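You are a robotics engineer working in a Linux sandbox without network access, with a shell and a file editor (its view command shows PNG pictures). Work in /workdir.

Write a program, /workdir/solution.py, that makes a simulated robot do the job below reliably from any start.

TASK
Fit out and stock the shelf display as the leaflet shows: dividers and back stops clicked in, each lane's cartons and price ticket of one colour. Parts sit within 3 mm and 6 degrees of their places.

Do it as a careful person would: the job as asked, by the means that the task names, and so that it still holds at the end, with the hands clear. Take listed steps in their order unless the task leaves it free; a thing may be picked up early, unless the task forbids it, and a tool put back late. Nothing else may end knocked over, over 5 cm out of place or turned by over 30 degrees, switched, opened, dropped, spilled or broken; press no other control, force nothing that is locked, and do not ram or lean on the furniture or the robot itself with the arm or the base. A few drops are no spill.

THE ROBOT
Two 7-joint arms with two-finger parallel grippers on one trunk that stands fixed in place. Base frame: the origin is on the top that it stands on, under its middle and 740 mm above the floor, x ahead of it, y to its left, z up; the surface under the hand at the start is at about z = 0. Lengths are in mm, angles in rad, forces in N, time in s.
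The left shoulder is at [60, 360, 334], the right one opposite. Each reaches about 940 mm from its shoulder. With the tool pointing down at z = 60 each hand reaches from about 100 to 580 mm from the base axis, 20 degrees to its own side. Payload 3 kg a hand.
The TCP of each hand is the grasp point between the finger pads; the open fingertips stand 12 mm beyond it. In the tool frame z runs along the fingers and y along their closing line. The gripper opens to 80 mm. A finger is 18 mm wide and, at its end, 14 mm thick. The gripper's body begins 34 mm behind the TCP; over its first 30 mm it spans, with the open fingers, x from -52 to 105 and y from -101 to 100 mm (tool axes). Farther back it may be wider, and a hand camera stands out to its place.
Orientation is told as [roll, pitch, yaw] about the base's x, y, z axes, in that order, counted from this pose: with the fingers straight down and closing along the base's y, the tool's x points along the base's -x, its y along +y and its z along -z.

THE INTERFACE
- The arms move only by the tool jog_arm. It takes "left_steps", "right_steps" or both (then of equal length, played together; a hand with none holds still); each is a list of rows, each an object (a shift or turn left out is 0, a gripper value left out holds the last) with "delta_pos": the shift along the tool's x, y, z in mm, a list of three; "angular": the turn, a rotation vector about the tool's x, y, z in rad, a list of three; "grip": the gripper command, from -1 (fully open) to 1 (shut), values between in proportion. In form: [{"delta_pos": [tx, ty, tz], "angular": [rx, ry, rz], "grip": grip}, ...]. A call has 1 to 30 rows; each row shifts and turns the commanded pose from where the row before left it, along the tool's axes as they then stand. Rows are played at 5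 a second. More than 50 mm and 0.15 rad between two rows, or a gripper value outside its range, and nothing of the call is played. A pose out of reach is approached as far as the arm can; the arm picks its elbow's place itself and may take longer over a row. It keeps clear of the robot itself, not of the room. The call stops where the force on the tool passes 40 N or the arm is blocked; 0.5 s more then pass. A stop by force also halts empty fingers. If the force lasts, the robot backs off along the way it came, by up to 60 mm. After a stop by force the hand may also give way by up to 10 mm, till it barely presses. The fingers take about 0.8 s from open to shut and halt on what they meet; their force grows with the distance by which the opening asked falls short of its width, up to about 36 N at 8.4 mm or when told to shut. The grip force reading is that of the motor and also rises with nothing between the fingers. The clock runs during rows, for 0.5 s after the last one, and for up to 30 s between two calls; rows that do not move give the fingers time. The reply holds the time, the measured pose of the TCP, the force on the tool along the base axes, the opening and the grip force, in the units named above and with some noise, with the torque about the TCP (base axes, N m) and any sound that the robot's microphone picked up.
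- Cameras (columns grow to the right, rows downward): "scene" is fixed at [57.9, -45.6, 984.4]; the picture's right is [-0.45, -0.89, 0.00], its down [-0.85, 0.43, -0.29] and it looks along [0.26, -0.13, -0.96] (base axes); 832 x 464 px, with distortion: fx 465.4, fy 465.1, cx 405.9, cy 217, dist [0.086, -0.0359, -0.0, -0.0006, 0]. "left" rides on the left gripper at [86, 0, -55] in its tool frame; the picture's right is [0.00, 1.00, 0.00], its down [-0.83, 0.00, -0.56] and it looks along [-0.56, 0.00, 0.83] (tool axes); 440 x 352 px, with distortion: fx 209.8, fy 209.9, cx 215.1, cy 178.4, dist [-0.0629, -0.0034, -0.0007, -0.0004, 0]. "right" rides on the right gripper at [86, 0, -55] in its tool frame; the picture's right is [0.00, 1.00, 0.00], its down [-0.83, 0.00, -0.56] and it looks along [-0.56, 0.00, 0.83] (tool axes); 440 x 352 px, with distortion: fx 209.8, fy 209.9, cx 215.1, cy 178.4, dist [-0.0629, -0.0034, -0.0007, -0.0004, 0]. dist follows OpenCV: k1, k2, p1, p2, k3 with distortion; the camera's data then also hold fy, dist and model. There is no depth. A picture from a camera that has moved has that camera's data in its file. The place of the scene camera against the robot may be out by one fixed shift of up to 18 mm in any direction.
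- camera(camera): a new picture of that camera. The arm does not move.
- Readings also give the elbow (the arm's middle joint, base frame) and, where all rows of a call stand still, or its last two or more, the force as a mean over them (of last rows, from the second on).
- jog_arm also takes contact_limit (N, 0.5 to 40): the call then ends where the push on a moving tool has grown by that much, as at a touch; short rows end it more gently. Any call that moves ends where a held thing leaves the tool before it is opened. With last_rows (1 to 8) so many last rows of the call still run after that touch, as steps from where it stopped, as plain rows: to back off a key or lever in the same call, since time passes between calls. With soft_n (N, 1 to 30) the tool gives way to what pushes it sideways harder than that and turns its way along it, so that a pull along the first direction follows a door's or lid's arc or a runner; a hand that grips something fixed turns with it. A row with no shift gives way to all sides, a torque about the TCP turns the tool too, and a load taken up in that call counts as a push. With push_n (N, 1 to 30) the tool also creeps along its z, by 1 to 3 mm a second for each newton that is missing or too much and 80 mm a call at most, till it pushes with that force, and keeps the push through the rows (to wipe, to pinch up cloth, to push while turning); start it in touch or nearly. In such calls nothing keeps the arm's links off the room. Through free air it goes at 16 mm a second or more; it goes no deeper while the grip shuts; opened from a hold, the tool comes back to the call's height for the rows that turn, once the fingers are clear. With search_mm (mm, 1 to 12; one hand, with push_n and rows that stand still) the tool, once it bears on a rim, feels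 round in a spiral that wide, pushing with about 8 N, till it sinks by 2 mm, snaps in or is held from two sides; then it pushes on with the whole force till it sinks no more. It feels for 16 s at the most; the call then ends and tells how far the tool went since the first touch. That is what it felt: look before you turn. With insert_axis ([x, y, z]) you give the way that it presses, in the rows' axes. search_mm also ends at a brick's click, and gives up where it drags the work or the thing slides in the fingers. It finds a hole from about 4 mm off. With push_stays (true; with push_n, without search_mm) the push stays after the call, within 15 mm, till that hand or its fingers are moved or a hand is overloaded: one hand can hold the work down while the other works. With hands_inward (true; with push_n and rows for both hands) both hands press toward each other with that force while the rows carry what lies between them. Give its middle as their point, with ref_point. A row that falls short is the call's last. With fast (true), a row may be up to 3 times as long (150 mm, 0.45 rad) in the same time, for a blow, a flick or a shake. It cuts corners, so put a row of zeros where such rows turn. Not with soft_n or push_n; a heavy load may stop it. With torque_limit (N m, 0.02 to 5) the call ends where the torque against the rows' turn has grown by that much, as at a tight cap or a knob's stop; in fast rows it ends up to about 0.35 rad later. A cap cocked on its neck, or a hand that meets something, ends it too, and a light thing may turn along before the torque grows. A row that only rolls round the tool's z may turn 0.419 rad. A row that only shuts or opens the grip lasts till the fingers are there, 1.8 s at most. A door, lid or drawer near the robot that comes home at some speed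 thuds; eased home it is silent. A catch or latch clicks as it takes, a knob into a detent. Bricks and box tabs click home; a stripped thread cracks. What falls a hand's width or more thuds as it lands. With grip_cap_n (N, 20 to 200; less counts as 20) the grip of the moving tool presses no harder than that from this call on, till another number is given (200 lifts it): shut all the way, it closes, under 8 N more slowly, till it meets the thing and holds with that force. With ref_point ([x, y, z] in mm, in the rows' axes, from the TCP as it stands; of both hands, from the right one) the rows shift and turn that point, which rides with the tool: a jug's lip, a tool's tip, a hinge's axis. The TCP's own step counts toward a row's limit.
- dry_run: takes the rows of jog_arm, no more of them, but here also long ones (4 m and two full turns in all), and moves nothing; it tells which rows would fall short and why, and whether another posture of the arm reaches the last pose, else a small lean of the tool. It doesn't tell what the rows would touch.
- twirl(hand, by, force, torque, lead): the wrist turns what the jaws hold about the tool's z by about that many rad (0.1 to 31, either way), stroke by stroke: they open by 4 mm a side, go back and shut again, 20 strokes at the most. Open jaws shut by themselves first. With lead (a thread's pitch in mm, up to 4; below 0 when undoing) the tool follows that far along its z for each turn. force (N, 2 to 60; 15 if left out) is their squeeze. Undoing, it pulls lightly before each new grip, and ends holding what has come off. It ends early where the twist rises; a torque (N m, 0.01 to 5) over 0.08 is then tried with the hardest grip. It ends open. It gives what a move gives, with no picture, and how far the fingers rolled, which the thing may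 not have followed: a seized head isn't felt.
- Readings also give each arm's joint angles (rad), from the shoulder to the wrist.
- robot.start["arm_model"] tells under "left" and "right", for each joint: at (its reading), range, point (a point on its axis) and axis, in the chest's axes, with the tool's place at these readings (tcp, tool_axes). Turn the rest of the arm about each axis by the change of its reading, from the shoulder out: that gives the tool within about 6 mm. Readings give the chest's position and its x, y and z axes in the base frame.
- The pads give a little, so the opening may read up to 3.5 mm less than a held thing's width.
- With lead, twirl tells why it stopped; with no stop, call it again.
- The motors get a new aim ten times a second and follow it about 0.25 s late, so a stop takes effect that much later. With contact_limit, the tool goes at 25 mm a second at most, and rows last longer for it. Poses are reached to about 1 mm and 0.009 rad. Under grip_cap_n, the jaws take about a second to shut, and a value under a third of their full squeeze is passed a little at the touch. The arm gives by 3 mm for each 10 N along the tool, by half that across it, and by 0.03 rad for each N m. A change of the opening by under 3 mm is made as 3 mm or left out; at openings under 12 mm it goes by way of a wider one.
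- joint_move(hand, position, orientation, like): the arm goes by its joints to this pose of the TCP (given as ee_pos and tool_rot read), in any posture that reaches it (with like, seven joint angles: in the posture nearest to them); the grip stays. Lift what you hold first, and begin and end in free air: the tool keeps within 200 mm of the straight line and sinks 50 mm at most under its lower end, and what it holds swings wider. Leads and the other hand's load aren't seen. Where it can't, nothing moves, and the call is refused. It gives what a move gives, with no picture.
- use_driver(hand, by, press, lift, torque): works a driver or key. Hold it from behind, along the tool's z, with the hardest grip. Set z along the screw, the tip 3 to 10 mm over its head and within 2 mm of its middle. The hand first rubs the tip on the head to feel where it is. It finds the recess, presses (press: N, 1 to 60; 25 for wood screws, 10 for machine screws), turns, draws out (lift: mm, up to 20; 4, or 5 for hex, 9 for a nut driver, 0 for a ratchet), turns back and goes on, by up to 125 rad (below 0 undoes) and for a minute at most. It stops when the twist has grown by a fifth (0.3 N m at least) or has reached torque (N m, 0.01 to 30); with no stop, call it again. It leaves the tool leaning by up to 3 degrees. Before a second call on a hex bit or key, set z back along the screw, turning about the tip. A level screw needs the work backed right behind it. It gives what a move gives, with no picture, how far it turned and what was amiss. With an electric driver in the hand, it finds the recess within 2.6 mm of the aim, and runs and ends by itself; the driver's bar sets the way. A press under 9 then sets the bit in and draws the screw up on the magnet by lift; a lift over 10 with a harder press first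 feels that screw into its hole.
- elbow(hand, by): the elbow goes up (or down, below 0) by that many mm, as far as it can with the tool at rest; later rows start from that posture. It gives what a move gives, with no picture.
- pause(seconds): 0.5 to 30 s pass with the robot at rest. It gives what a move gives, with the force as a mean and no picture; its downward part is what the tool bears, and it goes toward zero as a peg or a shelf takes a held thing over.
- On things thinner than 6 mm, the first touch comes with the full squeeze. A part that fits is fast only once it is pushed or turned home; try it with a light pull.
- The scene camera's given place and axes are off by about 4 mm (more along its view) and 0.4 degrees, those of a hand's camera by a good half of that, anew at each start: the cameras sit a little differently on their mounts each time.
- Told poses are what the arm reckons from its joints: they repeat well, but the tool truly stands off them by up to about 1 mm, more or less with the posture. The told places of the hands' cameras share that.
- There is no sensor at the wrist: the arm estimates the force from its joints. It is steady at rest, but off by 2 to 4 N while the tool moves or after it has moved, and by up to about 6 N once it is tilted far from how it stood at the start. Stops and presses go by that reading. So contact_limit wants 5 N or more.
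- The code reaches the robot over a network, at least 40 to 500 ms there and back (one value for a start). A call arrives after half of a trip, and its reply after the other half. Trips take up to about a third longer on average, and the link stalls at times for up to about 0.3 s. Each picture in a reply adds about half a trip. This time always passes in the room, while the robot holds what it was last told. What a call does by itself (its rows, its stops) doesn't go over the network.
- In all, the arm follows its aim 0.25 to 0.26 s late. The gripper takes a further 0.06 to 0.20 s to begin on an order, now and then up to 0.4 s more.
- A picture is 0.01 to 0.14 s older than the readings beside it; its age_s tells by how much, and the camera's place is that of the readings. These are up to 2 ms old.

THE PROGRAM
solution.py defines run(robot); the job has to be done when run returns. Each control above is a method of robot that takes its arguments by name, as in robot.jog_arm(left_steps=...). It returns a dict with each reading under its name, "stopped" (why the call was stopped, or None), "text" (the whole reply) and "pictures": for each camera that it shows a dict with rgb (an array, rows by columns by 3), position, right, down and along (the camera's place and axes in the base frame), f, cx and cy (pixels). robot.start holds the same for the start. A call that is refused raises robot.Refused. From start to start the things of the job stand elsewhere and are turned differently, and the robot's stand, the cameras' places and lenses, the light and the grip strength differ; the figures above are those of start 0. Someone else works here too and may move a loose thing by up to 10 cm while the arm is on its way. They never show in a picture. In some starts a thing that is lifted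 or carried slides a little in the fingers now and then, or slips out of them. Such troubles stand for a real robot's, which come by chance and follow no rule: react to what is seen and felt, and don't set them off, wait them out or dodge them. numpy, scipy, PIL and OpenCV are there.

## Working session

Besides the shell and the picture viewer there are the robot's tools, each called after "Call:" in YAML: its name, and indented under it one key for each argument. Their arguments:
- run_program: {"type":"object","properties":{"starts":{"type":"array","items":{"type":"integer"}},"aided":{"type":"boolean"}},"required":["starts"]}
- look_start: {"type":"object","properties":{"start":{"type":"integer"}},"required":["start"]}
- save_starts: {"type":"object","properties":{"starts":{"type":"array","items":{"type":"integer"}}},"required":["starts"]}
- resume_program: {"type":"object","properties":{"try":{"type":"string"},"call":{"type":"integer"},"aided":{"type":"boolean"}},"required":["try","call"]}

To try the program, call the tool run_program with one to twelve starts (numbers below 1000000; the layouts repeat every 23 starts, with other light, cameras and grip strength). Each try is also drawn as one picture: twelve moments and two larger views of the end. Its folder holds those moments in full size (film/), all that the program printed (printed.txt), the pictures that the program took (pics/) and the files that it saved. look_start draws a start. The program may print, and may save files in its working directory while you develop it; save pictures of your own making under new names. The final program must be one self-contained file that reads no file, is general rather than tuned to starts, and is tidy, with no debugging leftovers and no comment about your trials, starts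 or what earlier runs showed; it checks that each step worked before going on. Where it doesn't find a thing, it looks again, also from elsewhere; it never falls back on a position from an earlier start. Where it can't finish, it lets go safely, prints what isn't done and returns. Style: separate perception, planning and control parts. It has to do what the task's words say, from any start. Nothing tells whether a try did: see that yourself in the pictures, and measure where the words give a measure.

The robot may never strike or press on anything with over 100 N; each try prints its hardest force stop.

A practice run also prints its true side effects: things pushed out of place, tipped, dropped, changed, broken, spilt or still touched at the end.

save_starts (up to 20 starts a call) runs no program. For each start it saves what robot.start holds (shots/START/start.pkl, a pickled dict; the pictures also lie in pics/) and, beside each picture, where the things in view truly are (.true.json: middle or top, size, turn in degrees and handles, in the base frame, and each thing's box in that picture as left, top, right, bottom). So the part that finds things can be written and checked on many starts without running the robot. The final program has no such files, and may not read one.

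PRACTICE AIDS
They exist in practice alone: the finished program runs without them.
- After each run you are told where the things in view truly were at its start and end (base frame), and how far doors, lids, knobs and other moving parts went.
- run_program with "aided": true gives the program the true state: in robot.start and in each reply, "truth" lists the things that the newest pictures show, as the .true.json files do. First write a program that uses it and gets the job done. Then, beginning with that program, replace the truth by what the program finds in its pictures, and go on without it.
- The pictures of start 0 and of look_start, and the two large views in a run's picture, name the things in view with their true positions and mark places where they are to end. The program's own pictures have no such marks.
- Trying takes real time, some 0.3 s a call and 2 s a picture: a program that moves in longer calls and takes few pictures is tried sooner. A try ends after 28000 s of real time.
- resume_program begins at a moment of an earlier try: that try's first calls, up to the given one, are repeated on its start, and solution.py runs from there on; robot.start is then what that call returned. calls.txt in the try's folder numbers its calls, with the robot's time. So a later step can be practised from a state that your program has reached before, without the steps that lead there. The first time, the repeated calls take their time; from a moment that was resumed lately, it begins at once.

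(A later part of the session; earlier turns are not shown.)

View /tmp/v.png

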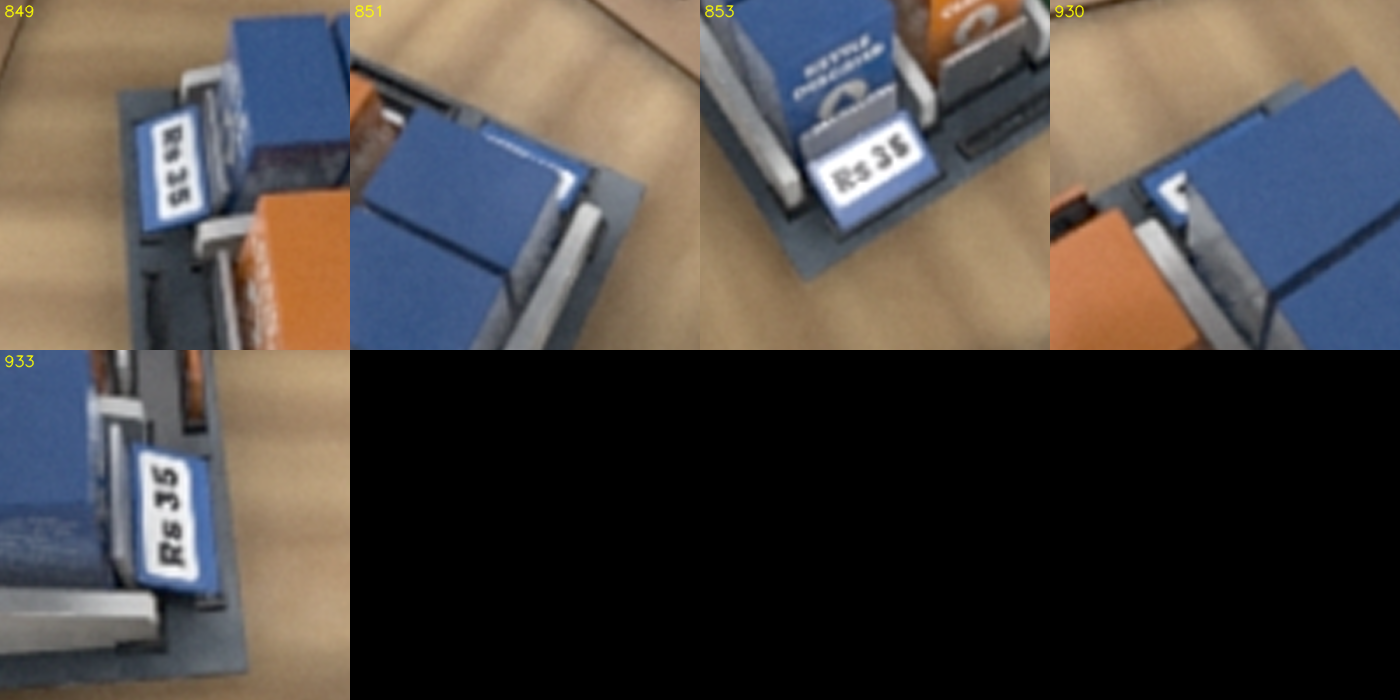

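```bash
cd /workdir; sed -n '/^def likely_spots/,$p' src/e_finding.py | head -90; sed -n '/^class Boxes/,/^def /p' src/a_geometry.py; cat > /tmp/a.py <<'E'
exec(open('dev/load.py').read()); exec(open('dev/why.py').read())
R=Run((38,23)); W=R.place(926); p=[p for p in W.parts if p.name=='blue ticket'][0]
for V in ([R.view(c) for c in R.calls(844,854)],[R.view(c) for c in R.calls(926,940)]):
  print([v.call for v in V])
  for lean in (0,.15,.3,.45,-.15):
    f=Watch(W).locate(p,V,2.5,True,lean); print(lean,D(inverse(W.base)@f.pose),round(f.match,2),f.seen,round(f.tint,2))
E
python3 /tmp/a.py; cat dev/ev.sh dev/mcdrop.py
```

```text
def likely_spots(views, colour, ground):
    """Points over the ground, which is a mask on the map, that look this colour from all sides."""
    points = MAP_POINTS[::2, ::2, None] + np.arange(4, 100, 12)[:, None] * Z
    total, count = np.zeros(points.shape[:3]), np.ones(points.shape[:3])
    over = points[ground[::2, ::2]]
    for view in views:
        seen = view.shows(over)
        total[ground[::2, ::2]] += seen * sampled(view.votes(colour), view.pixels(over))
        count[ground[::2, ::2]] += seen
    score, spots = gaussian_filter(np.maximum(total / count, 0) ** 3, 1.0), []
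    while len(spots) < 3 and score.max() > 0.02:
        spots.append(points[np.unravel_index(score.argmax(), score.shape)])
        score[np.linalg.norm((points - spots[-1])[..., :2], axis=-1) < 60] = 0
    return spots


def tumbled_poses(views, kind, colour, spot, solid):
    """Rough poses near a spot, at any tilt, in which a part covers the most of its colour and keeps out of the solid."""
    def cover(middles, turns):
        points, normals = middles[:, None] + skin @ turns.transpose(0, 2, 1), areas @ turns.transpose(0, 2, 1)
        shown = sum(np.maximum(normals @ unit(view.eye - spot), 0) * sampled(vote, view.pixels(points))
                    for view, vote in zip(views, votes))
        return shown.sum(1) - len(views) * ramp(solid.distance(points).min(-1), -1, -6) @ np.linalg.norm(areas, axis=1)

    views = sorted(views, key=lambda view: (not view.shows(spot[None])[0], np.linalg.norm(view.eye - spot)))[:4]
    votes, rng, size = [view.votes(colour) for view in views], np.random.default_rng(0), kind.size.max()
    solid = solid[np.argsort(solid.distance(spot))[:12]]
    skin, areas = kind.boxes.at(pose(-kind.middle)).skin(1.3 * np.sqrt(size))
    middles, turns = spot + rng.normal(0, size / 6, (1000, 3)), Rotation.from_quat(rng.normal(size=(1000, 4))).as_matrix()
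    kept, brood = 25, 16
    best = np.argsort(-cover(middles, turns))[:kept]
    for stride in np.geomspace(10, 1, 16):
        steps = rng.normal(0, stride, (kept * brood, 6)) * (np.arange(kept * brood) % brood > 0)[:, None]
        middles = np.repeat(middles[best], brood, 0) + steps[:, :3] / 2
        turns = Rotation.from_rotvec(steps[:, 3:] / 30).as_matrix() @ np.repeat(turns[best], brood, 0)
        covered = cover(middles, turns)
        best = covered.reshape(kept, brood).argmax(1) + brood * np.arange(kept)
    rated = [(covered[k], pose(middles[k], turns[k]) @ pose(-kind.middle)) for k in best]
    return [where for _, where in distinct(rated, kind, 8, 0.3)[:4]]


def distinct(rated, kind, distance, angle):
    """The best of the rated poses, leaving out those near a better one."""
    kept = []
    for score, where in sorted(rated, key=lambda entry: -entry[0]):
        if all(np.any(np.array(misplacement(kind, where, other)) > (distance, angle)) for _, other in kept):
            kept.append((score, where))
    return kept


def separate(rated, kind):
    """The best of the rated poses, leaving out those at which the part would overlap a better one."""
    kept = []
    for score, where in sorted(rated, key=lambda entry: -entry[0]):
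        if kind.boxes.at(where).gap(Boxes.joined(kind.boxes.at(other) for _, other in kept)) > -2:
            kept.append((score, where))
    return kept


def misplacement(kind, a, b):
    """Distance between the middles of two poses of a part, and the least angle between them."""
    cosine = max((np.trace(a[:3, :3].T @ (b @ like)[:3, :3]) - 1) / 2 for like in kind.likenesses)
    return np.linalg.norm(apply(a, kind.middle) - apply(b, kind.middle)), np.arccos(np.clip(cosine, -1, 1))


def agreement(views, kind, colour, where, others):
    """How well the pictures' colours bear out a part at a pose: from -1 to 1."""
    points, areas = apply(where, kind.skin[0]), kind.skin[1] @ where[:3, :3].T
    total = weight = 0.0
    for view in views:
        rays = view.eye - points
        sizes = (areas * rays).sum(1) / np.linalg.norm(rays, axis=1) ** 3
        seen = sizes > 0
        seen[seen] = view.shows(points[seen], others + kind.boxes.at(where))
        if seen.any():
            votes = sampled(view.votes(colour), view.pixels(points[seen]))
            total, weight = total + votes @ sizes[seen], weight + np.maximum(np.abs(votes), 0.4) @ sizes[seen]
    return total / max(weight, 1e-3)


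def print_lead(views, kind, colour, where, others):
    """By how much the print on a part bears out its pose rather than the same pose upside down."""
    (width, depth, height), (low, high, patch) = kind.size, kind.heading
    levels = np.arange(1.5, height - 1)
    face = grid_of(np.arange(2.5 - width / 2, width / 2 - 2), [0.0], levels)
    total, weight = 0.0, 50.0
    for view, side in itertools.product(views, (-1, 1)):
        points = apply(where, face + side * depth / 2 * Y)
        ray = view.eye - points.mean(0)
        facing = side * where[:3, 1] @ unit(ray)
class Boxes:
    """A set of oriented boxes."""

    def __init__(self, middle=(), half=(), axes=None):
        self.middle = np.array(middle, float).reshape(-1, 3)
        self.half = np.array(half, float).reshape(-1, 3)
        self.axes = np.tile(np.eye(3), (len(self.middle), 1, 1)) if axes is None else np.array(axes, float)

    @staticmethod
    def spanning(*spans):
        """Boxes along the axes, each given as (x0, x1, y0, y1, z0, z1)."""
        spans = np.array(spans, float).reshape(-1, 3, 2)
        return Boxes(spans.mean(2), np.abs(spans[:, :, 1] - spans[:, :, 0]) / 2)

    @staticmethod
    def joined(sets):
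        sets = [Boxes()] + list(sets)
        return Boxes(*(np.concatenate([getattr(s, key) for s in sets]) for key in ("middle", "half", "axes")))

    def __len__(self):
        return len(self.middle)

    def __add__(self, other):
        return Boxes.joined([self, other])

    def __getitem__(self, which):
        return Boxes(self.middle[which], self.half[which], self.axes[which].reshape(-1, 3, 3))

    def at(self, where):
        return Boxes(apply(where, self.middle), self.half, where[:3, :3] @ self.axes)

    def grown(self, by):
        return Boxes(self.middle, self.half + by, self.axes)

    def corners(self):
        return (self.middle[:, None] + np.einsum("kij,kcj->kci", self.axes, self.half[:, None] * CORNER_SIGNS))

    def skin(self, step):
        """Points spread over the boxes' faces, and for each its outward normal times the area that it stands for."""
        points, areas = [], []
        for middle, half, axes in zip(self.middle, self.half, self.axes):
            counts = np.ceil(2 * half / step)
            ticks = [((np.arange(n) + 0.5) * 2 / n - 1) * h for n, h in zip(counts, half)]
            for k, side in itertools.product(range(3), (-1, 1)):
                face = grid_of(*ticks[:k], [side * half[k]], *ticks[k + 1:])
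                points.append(middle + face @ axes.T)
                areas.append(np.tile(side * axes[:, k] * 4 * half.prod() / half[k] / len(face), (len(face), 1)))
        return np.vstack(points), np.vstack(areas)

    def distance(self, points):
        """Signed distance of each point from each box: shape (..., boxes)."""
        points = np.asarray(points, np.float32)
        flat, offsets = points.reshape(-1, 3), np.einsum("ki,kij->jk", self.middle, self.axes).astype(np.float32)
        x, y, z = (np.abs(flat @ self.axes[:, :, k].T.astype(np.float32) - offsets[k]) - self.half[:, k].astype(np.float32)
                   for k in range(3))
        outside = np.sqrt(np.maximum(x, 0) ** 2 + np.maximum(y, 0) ** 2 + np.maximum(z, 0) ** 2)
        return (outside + np.minimum(np.maximum(np.maximum(x, y), z), 0)).reshape(points.shape[:-1] + (len(self),))

    def gap(self, other):
        """Least gap between two sets along their separating axes; below 0 where they overlap."""
        if not len(self) or not len(other):
            return np.inf
        reach = other.distance(self.middle) - np.linalg.norm(self.half, axis=1)[:, None]
        i, j = np.nonzero(reach < 30.0)
        if not len(i):
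            return reach.min()
        a, b = self.axes[i].transpose(0, 2, 1), other.axes[j].transpose(0, 2, 1)
        axes = np.concatenate([a, b, np.cross(a[:, :, None], b[:, None]).reshape(-1, 9, 3)], 1)
        length = np.linalg.norm(axes, axis=-1)
        axes = axes / np.maximum(length, 1e-6)[..., None]
        gaps = np.abs(axes @ (self.middle[i] - other.middle[j])[..., None])[..., 0]
        gaps -= (np.abs(axes @ self.axes[i]) * self.half[i][:, None]).sum(-1)
        gaps -= (np.abs(axes @ other.axes[j]) * other.half[j][:, None]).sum(-1)
        return min(np.where(length > 1e-3, gaps, -np.inf).max(1).min(), 30.0)

    def blocks(self, eye, points, slack=0.5):
        """Which of the points are hidden from the eye by a box."""
        if not len(self) or not len(points):
            return np.zeros(len(points), bool)
        start = np.einsum("ki,kij->kj", eye - self.middle, self.axes)
        ray = np.einsum("ni,kij->nkj", points - eye, self.axes)
        ray = np.where(np.abs(ray) < 1e-9, 1e-9, ray)
        half = np.maximum(self.half - slack, 0.05)
        t0, t1 = (-half - start) / ray, (half - start) / ray
        enter, leave = np.minimum(t0, t1).max(-1), np.maximum(t0, t1).min(-1)
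        return ((enter < leave) & (enter < 1) & (leave > 0)).any(1)
[849, 851, 853]
0 [-65.93 -92.64  13.72 -75.59   2.04   1.59] 0.46 163 1.0
0.15 [-66.03 -92.41  13.67 -67.23   2.27   1.44] 0.38 202 1.0
0.3 [-66.19 -92.01  13.48 -58.23   2.     1.82] 0.38 243 1.0
0.45 [-66.29 -90.36  13.59 -50.46   1.59   2.44] 0.36 244 1.0
-0.15 [-65.86 -92.52  13.81 -83.97   0.86   2.82] 0.45 160 1.0
[930, 933, 937, 940]
0 [-66.13 -92.18  16.27 -76.69  -0.44  -0.35] 0.59 210 0.97
0.15 [-66.44 -90.45  12.12 -64.7    0.93   0.53] 0.56 183 0.97
0.3 [-66.41 -90.2   12.18 -58.05   0.92   0.07] 0.54 228 0.98
0.45 [-66.27 -89.95  12.49 -50.25   2.01   0.32] 0.5 268 0.98
-0.15 [-66.13 -92.31  16.59 -84.74  -0.36  -0.4 ] 0.58 210 0.96
#!/bin/bash
cd /workdir; export OMP_NUM_THREADS=1
python3 dev/evalcases.py 0 "$@" & (sleep 1; python3 dev/evalcases.py 1 "$@"); wait
python3 - <<'E'
import pickle
o={**pickle.load(open('/tmp/ev0.pkl','rb')),**pickle.load(open('/tmp/ev1.pkl','rb'))}
for n in sorted(o,key=lambda n:[int(x) for x in n.split('_')]): print(o[n]['line'].replace('back stop','stop'))
E
exec(open('/workdir/dev/load.py').read()); exec(open('/workdir/dev/why.py').read())
def sample(n,kind,rng):
    step={CARTON:3,STOP:1,DIVIDER:0,FENCE:2,TICKET:5}[kind]
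    W=layout(n)
    for k in range(step): W=filled(W,STEPS[k])
    W=filled(W,STEPS[step][:rng.integers(3)]); seat=W.open_seats(STEPS[step])[0]
    p=W.candidates(seat)[0]; m=p.middle(); goal=(W.base@seat.pose)[:3,3]
    for other in W.candidates(seat)[1:]: other.colour=[c for c in kind.colours if c!=p.colour][0] if len(kind.colours)>1 else other.colour
    for _ in range(200):
        xy=(m+(goal-m)*max(rng.uniform(-.6,.6),0))[:2]+rng.normal(0,45,2); rest=kind.rests[1+rng.integers(len(kind.rests)-1)]
        fl=W.floor_at((*xy,0))
        if fl is None: continue
        T=flat_pose(*xy,rng.uniform(0,6.28),fl)@rest
        if kind.boxes.at(shifted(T,Z)).gap(W.room()[1:]+W.things([p])+TRUNK)>0.3 and min(np.linalg.norm(xy-SHOULDER[h][:2]) for h in HANDS)>115:
            p.pose=T; return W,p,seat
if __name__=='__main__' and len(sys.argv)>1:
  out=[]
  for n in range(int(sys.argv[1]),23,2):
    for kind,cnt in ((CARTON,10),(STOP,4)):
        for k in range(cnt):
            s=sample(n,kind,np.random.default_rng(100*n+k))
            if not s: continue
            W,p,seat=s; more=rough_grasps(p)
            a=best_access(Station(W,p,p.pose),True,more=more)
            b=a or best_access(Station(W.without([q for q in W.parts if q.is_loose() and q is not p]),p,p.pose),True,more=more)
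            out.append((kind.name,bool(a),bool(b)))
            if not b: print(n,k,kind.name,p.middle().round(),P(p.pose)[3],'leaflet %.0f'%p.boxes().gap(LEAFLET_BOXES.at(W.leaflet)),'wall %.0f'%p.boxes().gap(W.room()[1:3]),'foot %.0f'%p.boxes().gap(FOOT_ROOM),'things %.0f'%p.boxes().gap(W.things([p])),flush=True)
  print(Counter(out))
```

```bash
cd /workdir; cat > /tmp/a.py <<'E'
exec(open('dev/load.py').read())
H=[h for k in (0,1) for h in pickle.load(open(f'/workdir/dev/held{k}.pkl','rb')) if h['kind']=='ticket' and h['run'][0] in (38,32) and h['truth']['tilt']<2]
ims=[];R=None
for h in H[::2]:
    if R is None or R.id!=h['run']: R=Run(h['run']); R.id=h['run']
    v=R.view(h['calls'][0]); p=Part(TICKET,h['col'],None); T=v.tool@Watch(R.place(h['calls'][0])).locate_held(p,h['held'],v,.18)
    side=np.sign(T[:3,1]@(v.eye-T[:3,3]))
    if abs(T[:3,1]@unit(v.eye-T[:3,3]))<.55: continue
    g=grid_of(np.arange(-27,27,.2),[1.5*side],np.arange(33,-3,-.2)).reshape(270,180,3).transpose(1,0,2)
    im=sampled(v.smooth,v.pixels(apply(T,g))).clip(0,255).astype(np.uint8); ims.append(np.ascontiguousarray(im))
    pur=np.log(im.astype(float)+12)@CUE[h['col']][:3]
    zs=np.gradient(pur[:,60:210].mean(1)); xs=np.gradient(np.r_[pur[45:55],pur[105:115]].mean(0)); z=np.arange(33,-3,-.2); x=np.arange(-27,27,.2)
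    print(h['run'],h['col'],z[[20+zs[20:45].argmin(),110+zs[110:150].argmax(),150+zs[150:].argmin()]].round(1),x[[xs[:25].argmax(),20+xs[20:45].argmin(),225+xs[225:250].argmax(),245+xs[245:].argmin()]].round(1))
save(ims[:20],5)
E
python3 /tmp/a.py
```

```text
(32, 19) green [27.6  7.4  0.8] [-23.2 -21.8  21.6  23.6]
(32, 7) green [27.8  7.8  1.2] [-23.2 -21.6  21.6  23.4]
(38, 23) green [27.2  7.6  0.4] [-23.8 -21.6  21.8  23.8]
(38, 25) blue [27.2  7.8  0.8] [-23.4 -21.6  21.6  23.4]
(38, 25) green [27.2  7.6  1.2] [-23.2 -21.6  21.8  23.6]
(38, 29) blue [27.6  7.4  1.4] [-23.6 -21.6  21.6  23.6]
(38, 34) green [27.4  7.6  1. ] [-23.2 -21.8  21.8  23.4]
(32, 14) blue [27.4  7.6  0.8] [-23.2 -21.6  21.4  23.2]
(32, 14) green [27.8  7.2  1. ] [-24.2 -21.8  21.6  23.4]
(32, 16) blue [27.2  7.8  0.4] [-24.  -21.4  21.6  24. ]
(38, 24) blue [27.6  7.2  1.8] [-23.6 -21.6  21.4  23. ]
(38, 26) blue [27.4  7.6  0.8] [-23.2 -21.6  21.6  23.4]
(38, 26) green [27.6  7.8  0.8] [-23.2 -21.6  21.6  23.2]
(38, 36) green [27.2  7.6  0.8] [-23.  -21.6  21.6  23.4]
(38, 45) blue [27.6  7.8  1. ] [-23.2 -21.8  21.6  23.4]
(38, 45) orange [27.6  7.8  0.8] [-23.6 -21.6  21.8  23.4]
```

View /tmp/v.png

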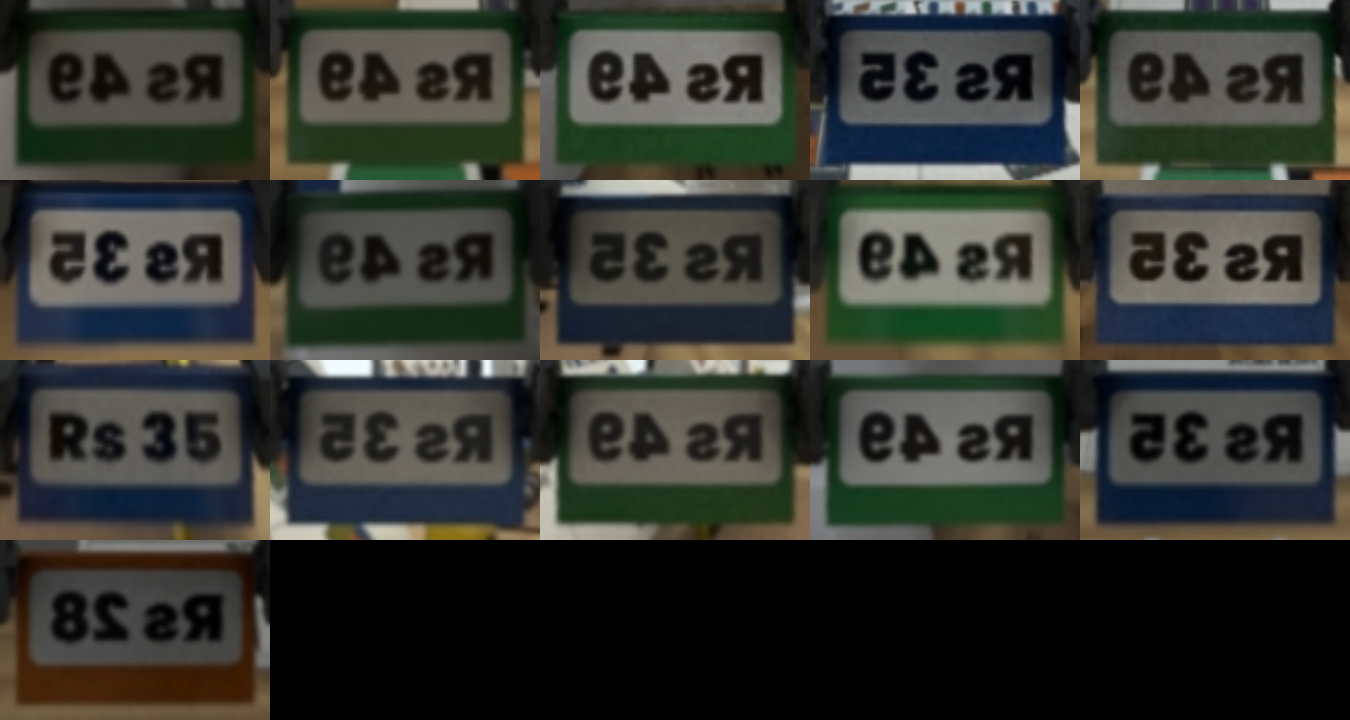

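```bash
cd /workdir; sed -n '/^def rough_poses/,/^def likely/p' src/e_finding.py; sed -n '/^def find_loose/,$p' src/e_finding.py; cat dev/evalcases.py; ls dev/cases | wc -l; grep -n "def is_upright" -A3 src/*.py
```

```text
def rough_poses(view, kind, colour, rests, floor_at):
    """Rough poses at which the kind's silhouette fits the picture's patches of a colour."""
    vote, found, pad = view.votes(colour), [], 400
    _, _, stats, centres = cv2.connectedComponentsWithStats((vote > 0.2).astype(np.uint8))
    vote = np.pad(vote, pad)
    for (_, _, width, height, area), centre in zip(stats[1:], centres[1:]):
        trials, reach = [], min(int(max(width, height) / 2) + 2, 90)
        for rest in rests if area > 40 else ():
            middle = apply(rest, kind.middle)[2]
            floor = floor_at(view.at_height(centre, middle))
            if floor is None:
                continue
            x, y, _ = view.at_height(centre, floor + middle)
            for yaw in np.arange(0, 2 * np.pi / len(kind.likenesses), min(0.262, 8 / kind.size[:2].max())):
                shape, origin = silhouette(view, kind.boxes.at(flat_pose(x, y, yaw, floor) @ rest))
                if area < 0.3 * shape.sum():
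                    continue
                rim = 0.7 * (cv2.dilate(shape, np.ones((7, 7), np.uint8)) - shape)
                (left, top), (right, bottom) = origin + pad - reach, origin + pad + reach + shape.shape[::-1]
                score = cv2.matchTemplate(vote[top:bottom, left:right], shape - rim, cv2.TM_CCORR)
                _, best, _, shift = cv2.minMaxLoc(score / (shape.sum() + rim.sum()))
                spot = view.at_height(centre + shift - reach, floor + middle)
                trials.append((best, flat_pose(*spot[:2], yaw, floor) @ rest))
        found += distinct([trial for trial in trials if trial[0] > 0.4], kind, 12, 0.5)[:3]
    return found


def likely_spots(views, colour, ground):
def find_loose(views, kind, colour, rests, floor_at, others):
    """Scores and poses of the parts of one kind and colour that the pictures show, the surest first."""
    rough = [entry for view in views for entry in rough_poses(view, kind, colour, rests, floor_at)]
    rated = []
    for _, guess in distinct(rough, kind, 9, 0.3)[:24]:
        if agreement(views, kind, colour, guess, others) > 0.2:
            found = fit(kind.edges[colour], kind.boxes, guess, views, (8, 8, 8 / kind.size[:2].max()), others=others)
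            rated.append((found.match * agreement(views, kind, colour, found.pose, others), found.pose))
    return separate(rated, kind)


def holder_model(holder):
    """The edges and boxes of a holder that is still full."""
    edges = Edges.joined(kind.edges[kind.colours[0]].at(where) for kind, where in holder.stands if kind is not TICKET)
    return edges, Boxes.joined([holder.boxes] + [kind.boxes.at(where) for kind, where in holder.stands if kind is not FENCE])


def find_holder(model, guesses, views):
    fits = [fit(*model, guess, views, (6, 6, 0.06)) for guess in guesses]
    best = max(fits, key=lambda found: found.match, default=None)
    return best.pose if best and best.match > 0.3 else None


def ticket_colours(views, poses, others):
    """The colours of the tickets at these poses; there is one of each."""
    face = grid_of(np.linspace(-22, 22, 12), [-1.5, 1.5], np.linspace(12, 30, 7))
    shares = []
    for where in poses:
        points = apply(where, face)
        seen = [view.shows(points, others + TICKET.boxes.at(where)) for view in views]
        shares.append({colour: sum((view.share_at(colour, points) * some).sum() for view, some in zip(views, seen))
                       for colour in LANE_COLOURS})
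    return max(itertools.permutations(LANE_COLOURS),
               key=lambda order: sum(np.sqrt(share[colour]) for share, colour in zip(shares, order)))
exec(open('/workdir/dev/load.py').read())
import os,resource
resource.setrlimit(resource.RLIMIT_AS,(1400<<20,1400<<20))
names=sorted((os.path.basename(f)[:-4] for f in glob.glob('/workdir/dev/cases/*.pkl')),key=lambda n:[int(x) for x in n.split('_')])
if len(sys.argv)>2: names=[n for n in names if n in sys.argv[2:] or n[3:] in sys.argv[2:]]
out={}
for n in names[int(sys.argv[1])::2]:
    W,V,p,odd,T=case(n)
    if not V: continue
    DEBUG=[]; before={q:(q.pose,q.seat,q in W.lost) for q in W.parts+W.lost}
    t0=time.process_time(); Watch(W).update(V,p); dt=time.process_time()-t0
    def td(kind,where):
        c=[(np.linalg.norm(apply(where,kind.middle)-t['centre']),t['tilt']) for t in T if TN[kind.name] in t['name']]
        return min(c or [(999,0)])
    ch=[]
    for q,o in before.items():
        if q in W.lost: ch.append(f"{q.name}:{'still ' if o[2] else 'NEW '}lost")
        elif o[2] or q.seat is not o[1] or differ(q.kind,q.pose,o[0],3,.1):
            d,ti=td(q.kind,q.pose); ch.append(f"{q.name}:{'found' if o[2] else 'UNSEAT' if o[1] and not q.seat else 'moved'}{'+seat' if q.seat else ''} d{d:.0f} t{P(q.pose)[4]:.0f}/{ti}")
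    left=[f'{k.name}@{ti}' for k,c,ti,_ in odd if min([np.linalg.norm(q.middle()-c) for q in W.parts if q.kind is k] or [999])>6]
    out[n]=dict(line=f"{n[3:]} v{len(V)} {dt:.0f}s {'; '.join(ch)} {'LEFT '+' '.join(left) if left else ''}",
       dbg=[(k.name,c,f.match,f.seen,a,g,bool(o),*td(k,f.pose),P(f.pose)) for k,c,f,a,g,o in DEBUG])
    print(out[n]['line'].replace('back stop','stop'),resource.getrusage(0).ru_maxrss//1024,file=open(f'/tmp/evp{sys.argv[1]}.txt','a'),flush=True)
pickle.dump(out,open(f'/tmp/ev{sys.argv[1]}.pkl','wb'))
146
src/a_geometry.py:87:def is_upright(a):
src/a_geometry.py-88-    return a[2, 2] > 0.9
src/a_geometry.py-89-
src/a_geometry.py-90-
```

```bash
cd /workdir; cp -r src /tmp/src038; cat > /tmp/e.py <<'E'
exec(open('dev/sub.py').read())
sub('d_models.py','''QUARTER = np.pi / 2
''','''def ticket_outline(colour):
    """A ticket's outline, and that of the white panel on each of its faces."""
    corners, lines = [(-21.5, 7.3), (21.5, 7.3), (21.5, 27.2), (-21.5, 27.2), (-21.5, 7.3)], []
    for side, (a, b, outward) in itertools.product((-1, 1), zip(corners, corners[1:], (-Z, X, Z, -X))):
        ends = [(x, 1.5 * side, z) for x, z in (a, b)]
        lines.append(Edges.line(*ends, side * Y, 0.01 * outward - side * Y, "light", 2.0, inset=2.0))
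    return Edges.joined([block_outline((48, 3, 30), colour), *lines])


QUARTER = np.pi / 2
''','''TICKET = Kind("ticket", (48, 3, 30), 7, LANE_COLOURS, sides=(rot_x(QUARTER),), heading=(22.5, 26.5, 45))''','''TICKET = Kind("ticket", (48, 3, 30), 7, LANE_COLOURS, outline=ticket_outline, sides=(rot_x(QUARTER), rot_x(-QUARTER)))''')
sub('e_zwatch.py','''    if len(kind.likenesses) == 1:
        return where
    lead''','''    if len(kind.likenesses) == 1 or kind is TICKET:
        return where
    lead''')
E
python3 /tmp/e.py; cat > /tmp/a.py <<'E'
exec(open('dev/load.py').read()); exec(open('dev/why.py').read())
R=Run((38,23)); W=R.place(926); p=[p for p in W.parts if p.name=='blue ticket'][0]; T=p.pose; ims=[]
for V in ([R.view(c) for c in R.calls(844,854)],[R.view(c) for c in R.calls(926,940)]):
  for way in (np.eye(4),TICKET.upside_down):
   p.pose=T@way
   for lean in (0,.15,.3,.45,-.15,-.3):
    f=Watch(W).locate(p,V,2.5 if lean else 5,True,lean); print(lean,D(inverse(W.base)@f.pose),round(f.match,2),f.seen,round(f.tint,2))
    if lean in(0,.3) and way[0,0]>0: ims+=[cropat(v,p.middle(),r=35,sc=5,trs=[Traces(v,p.edges.at(f.pose),W.things([p])+p.kind.boxes.at(f.pose),3)],text=lean) for v in V[::2]]
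save(ims,4)
E
python3 /tmp/a.py
```

```text
0 [-65.99 -91.84  15.27 -67.83   1.    -0.96] 0.61 341 1.0
0.15 [-66.06 -91.78  15.12 -67.16   1.52  -0.34] 0.61 343 1.0
0.3 [-65.77 -90.22  13.1  -58.67   0.97   0.07] 0.57 366 1.0
0.45 [-65.57 -89.74  12.42 -55.77  -0.08  -0.48] 0.56 366 1.0
-0.15 [-65.89 -92.32  16.96 -81.35   1.04  -0.98] 0.6 345 0.99
-0.3 [-65.58 -91.57  15.87 -93.19   1.87   3.43] 0.53 304 0.99
0 [ -65.8   -63.77   22.3     3.83 -143.1   105.78] 0.42 326 1.0
0.15 [ -66.45  -58.78   22.81    5.19 -133.65  118.85] 0.47 357 1.0
0.3 [ -65.73  -60.     21.95   -0.17 -124.42  128.43] 0.47 370 0.99
0.45 [ -66.21  -60.06   19.93    0.12 -119.17  133.76] 0.44 366 0.99
-0.15 [ -67.49  -65.03   20.47    3.29 -150.58   95.43] 0.37 314 1.0
-0.3 [ -67.23  -66.18   22.12    1.7  -155.55   87.37] 0.33 317 1.0
0 [-66.22 -91.91  16.77 -79.28  -1.52  -0.82] 0.61 384 0.97
0.15 [-66.28 -90.04  12.49 -57.04   0.36   0.02] 0.65 399 0.98
0.3 [-66.33 -90.01  12.5  -56.73   0.64   0.14] 0.66 400 0.98
0.45 [-66.3  -89.94  12.51 -56.15   0.35   0.09] 0.66 399 0.98
-0.15 [-66.42 -91.79  17.42 -85.64  -0.18   0.55] 0.6 338 0.97
-0.3 [-66.5  -91.88  18.37 -93.13   0.04   0.61] 0.59 332 0.96
0 [ -66.48  -62.92   23.11    0.21  141.45 -109.95] 0.5 395 0.97
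0.15 [ -66.63  -61.22   20.45    1.42 -132.78  121.37] 0.48 428 0.97
0.3 [ -66.07  -59.13   23.51   -0.05  127.33 -126.95] 0.46 411 0.97
0.45 [ -66.06  -59.13   22.55    0.57  124.36 -129.08] 0.45 411 0.97
-0.15 [ -66.67  -64.96   22.38   -0.9   149.09 -100.85] 0.43 408 0.97
-0.3 [ -68.05  -65.42   21.31    7.08 -153.88   91.21] 0.39 339 0.98
```

View /tmp/v.png

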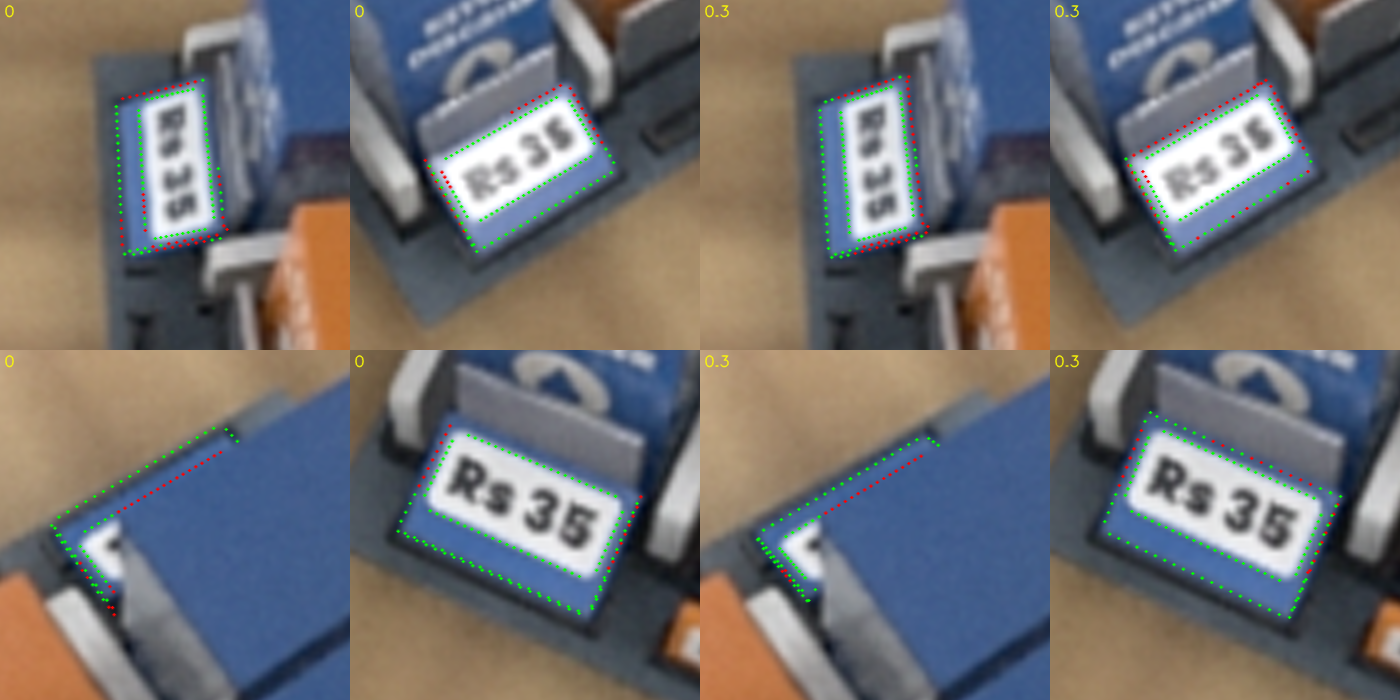

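```bash
cd /workdir; dev/tx.sh 38 26 800 875 | grep "fence\|UPDATE\|LOOK" | cut -c1-200 | head -20; cat > /tmp/a.py <<'E'
exec(open('dev/load.py').read()); exec(open('dev/why.py').read())
R=Run((38,26)); ims=[]
for c in (815,870):
  W=R.place(c-1); V=[R.view(k) for k in R.calls(c-12,c)[-3:]]; Watch(W).locate_board(BASE,V,8.)
  for p in [p for p in W.parts if p.kind is FENCE]:
    F=[Watch(W).locate(p,V,1.5)]+[Watch(W).locate(p,V,2.5 if lean else 5,True,lean) for lean in (0,-.2,.2)]
    print(c,[(round(f.match,2),f.seen,*D(inverse(p.pose)@f.pose)[1:4].round()) for f in F])
    b=max(F,key=lambda f:f.match)
    if b.match>F[0].match+.15: ims+=[cropat(v,p.middle(),r=28,sc=5,trs=[Traces(v,p.edges.at(f.pose),W.things([p])+p.kind.boxes.at(f.pose),3)],text=c) for f in (F[0],b) for v in V]
save(ims,6)
E
python3 /tmp/a.py | sed 's/np.float64//g'
```

```text
 802 1790.1 LOOK AGAIN [312 -52 0.] []
 815 1811.8 UPDATE 3 [312 -52 0.]
 815 1811.8 review fence* [228.3 -90.6] [0.2 5.8 1.5 9.5 0.2 -0.9] m0.90 n78 t0.0 v3 | true [-1.4 -1.8 -1.3] dyaw 1 tilt 0/9
 815 1811.8 CHANGED fence [230.3 -85.2 8.5 -20 9.5] unseated | true [-1.4 -1.8 -1.3] dyaw 1 tilt 0/9
 815 1811.8 CARRY fence [230.3 -85.2 8.5 -20 9.5] -> [228.3 -90.6 7 -19.1 0.] seat cost 4.4
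 819 1830.9 locate5 fence [230.3 -85.2] [-0.5 -0.2 0 -0 0.2 1.] m0.78 n39 t0.0 v1 | true [-0.8 -1.8 -1.3] dyaw 0 tilt 0/9
 819 1830.9 locate5 fence [230.3 -85.2] [-0.5 -0.2 0 -0 0.2 1.] m0.78 n39 t0.0 v1 | true [-0.8 -1.8 -1.3] dyaw 0 tilt 0/9
 821 1837.0 locate3 fence [229.8 -85.2] [0 -2.9 0.5 0 -1 -5.7] m0.18 n2 t0.0 v1 | true [0.4 0.8 -1.3] dyaw 6 tilt 0/9
 821 1837.0 locate3 fence [229.8 -85.2] [-0 -0 0 -0 0 0.1] m0.76 n40 t0.0 v2 | true [-0.8 -1.8 -1.3] dyaw -0 tilt 0/9
 834 1859.0 SETBACK the fence needs another way down
 836 1864.2 SETBACK the fence slipped out of the fingers
 836 1864.2 LOOK AGAIN [228 -91 221.] ['fence']
 847 1885.4 UPDATE 3 [228 -91 221.]
 847 1885.4 CHANGED fence [228.8 -88.4 7 -18.8 0.] | true [0.2 -0.6 0.] dyaw -0 tilt 5/0
 858 1930.5 UPDATE 3 [229 -88 26.]
 858 1930.5 LOOK AGAIN [311 -52 0.] []
 870 1969.9 UPDATE 3 [311 -52 0.]
 870 1969.9 review fence* [290.5 -112.2] [0.4 -6.3 0.6 -9.4 -0.2 -0.1] m0.91 n82 t0.0 v3 | true [-1.2 -1.9 -0.4] dyaw 0 tilt 0/9
 870 1969.9 review fence [228.8 -88.2] [0.3 6.4 1.8 9.4 0.1 0.2] m0.91 n51 t0.0 v3 | true [-1.2 -3.7 -1.5] dyaw 0 tilt 5/9
 870 1969.9 CHANGED fence [292.2 -106.2 7.6 160.8 9.4] unseated | true [-1.2 -1.9 -0.4] dyaw 0 tilt 0/9
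815 [((0.75), 91, (-0.0), (0.0), (0.0)), ((0.76), 100, (1.0), (0.0), (1.0)), ((0.48), 74, (1.0), (-1.0), (-10.0)), ((0.9), 78, (6.0), (2.0), (9.0))]
815 [((0.83), 97, (-0.0), (0.0), (0.0)), ((0.84), 98, (-0.0), (1.0), (-0.0)), ((0.38), 72, (-1.0), (0.0), (-12.0)), ((0.62), 68, (-0.0), (0.0), (12.0))]
815 [((0.67), 129, (-0.0), (0.0), (0.0)), ((0.69), 130, (-1.0), (1.0), (-1.0)), ((0.75), 110, (-6.0), (1.0), (-9.0)), ((0.61), 79, (-1.0), (-1.0), (9.0))]
870 [((0.7), 127, (-0.0), (0.0), (0.0)), ((0.77), 107, (-0.0), (-2.0), (0.0)), ((0.37), 157, (-3.0), (4.0), (-12.0)), ((0.6), 57, (-1.0), (-0.0), (13.0))]
870 [((0.74), 114, (-0.0), (0.0), (0.0)), ((0.8), 108, (-1.0), (-0.0), (-2.0)), ((0.91), 82, (-6.0), (1.0), (-9.0)), ((0.45), 69, (-1.0), (0.0), (11.0))]
870 [((0.67), 98, (0.0), (0.0), (0.0)), ((0.74), 100, (-3.0), (3.0), (-4.0)), ((0.61), 64, (-3.0), (0.0), (-14.0)), ((0.91), 51, (6.0), (2.0), (9.0))]
```

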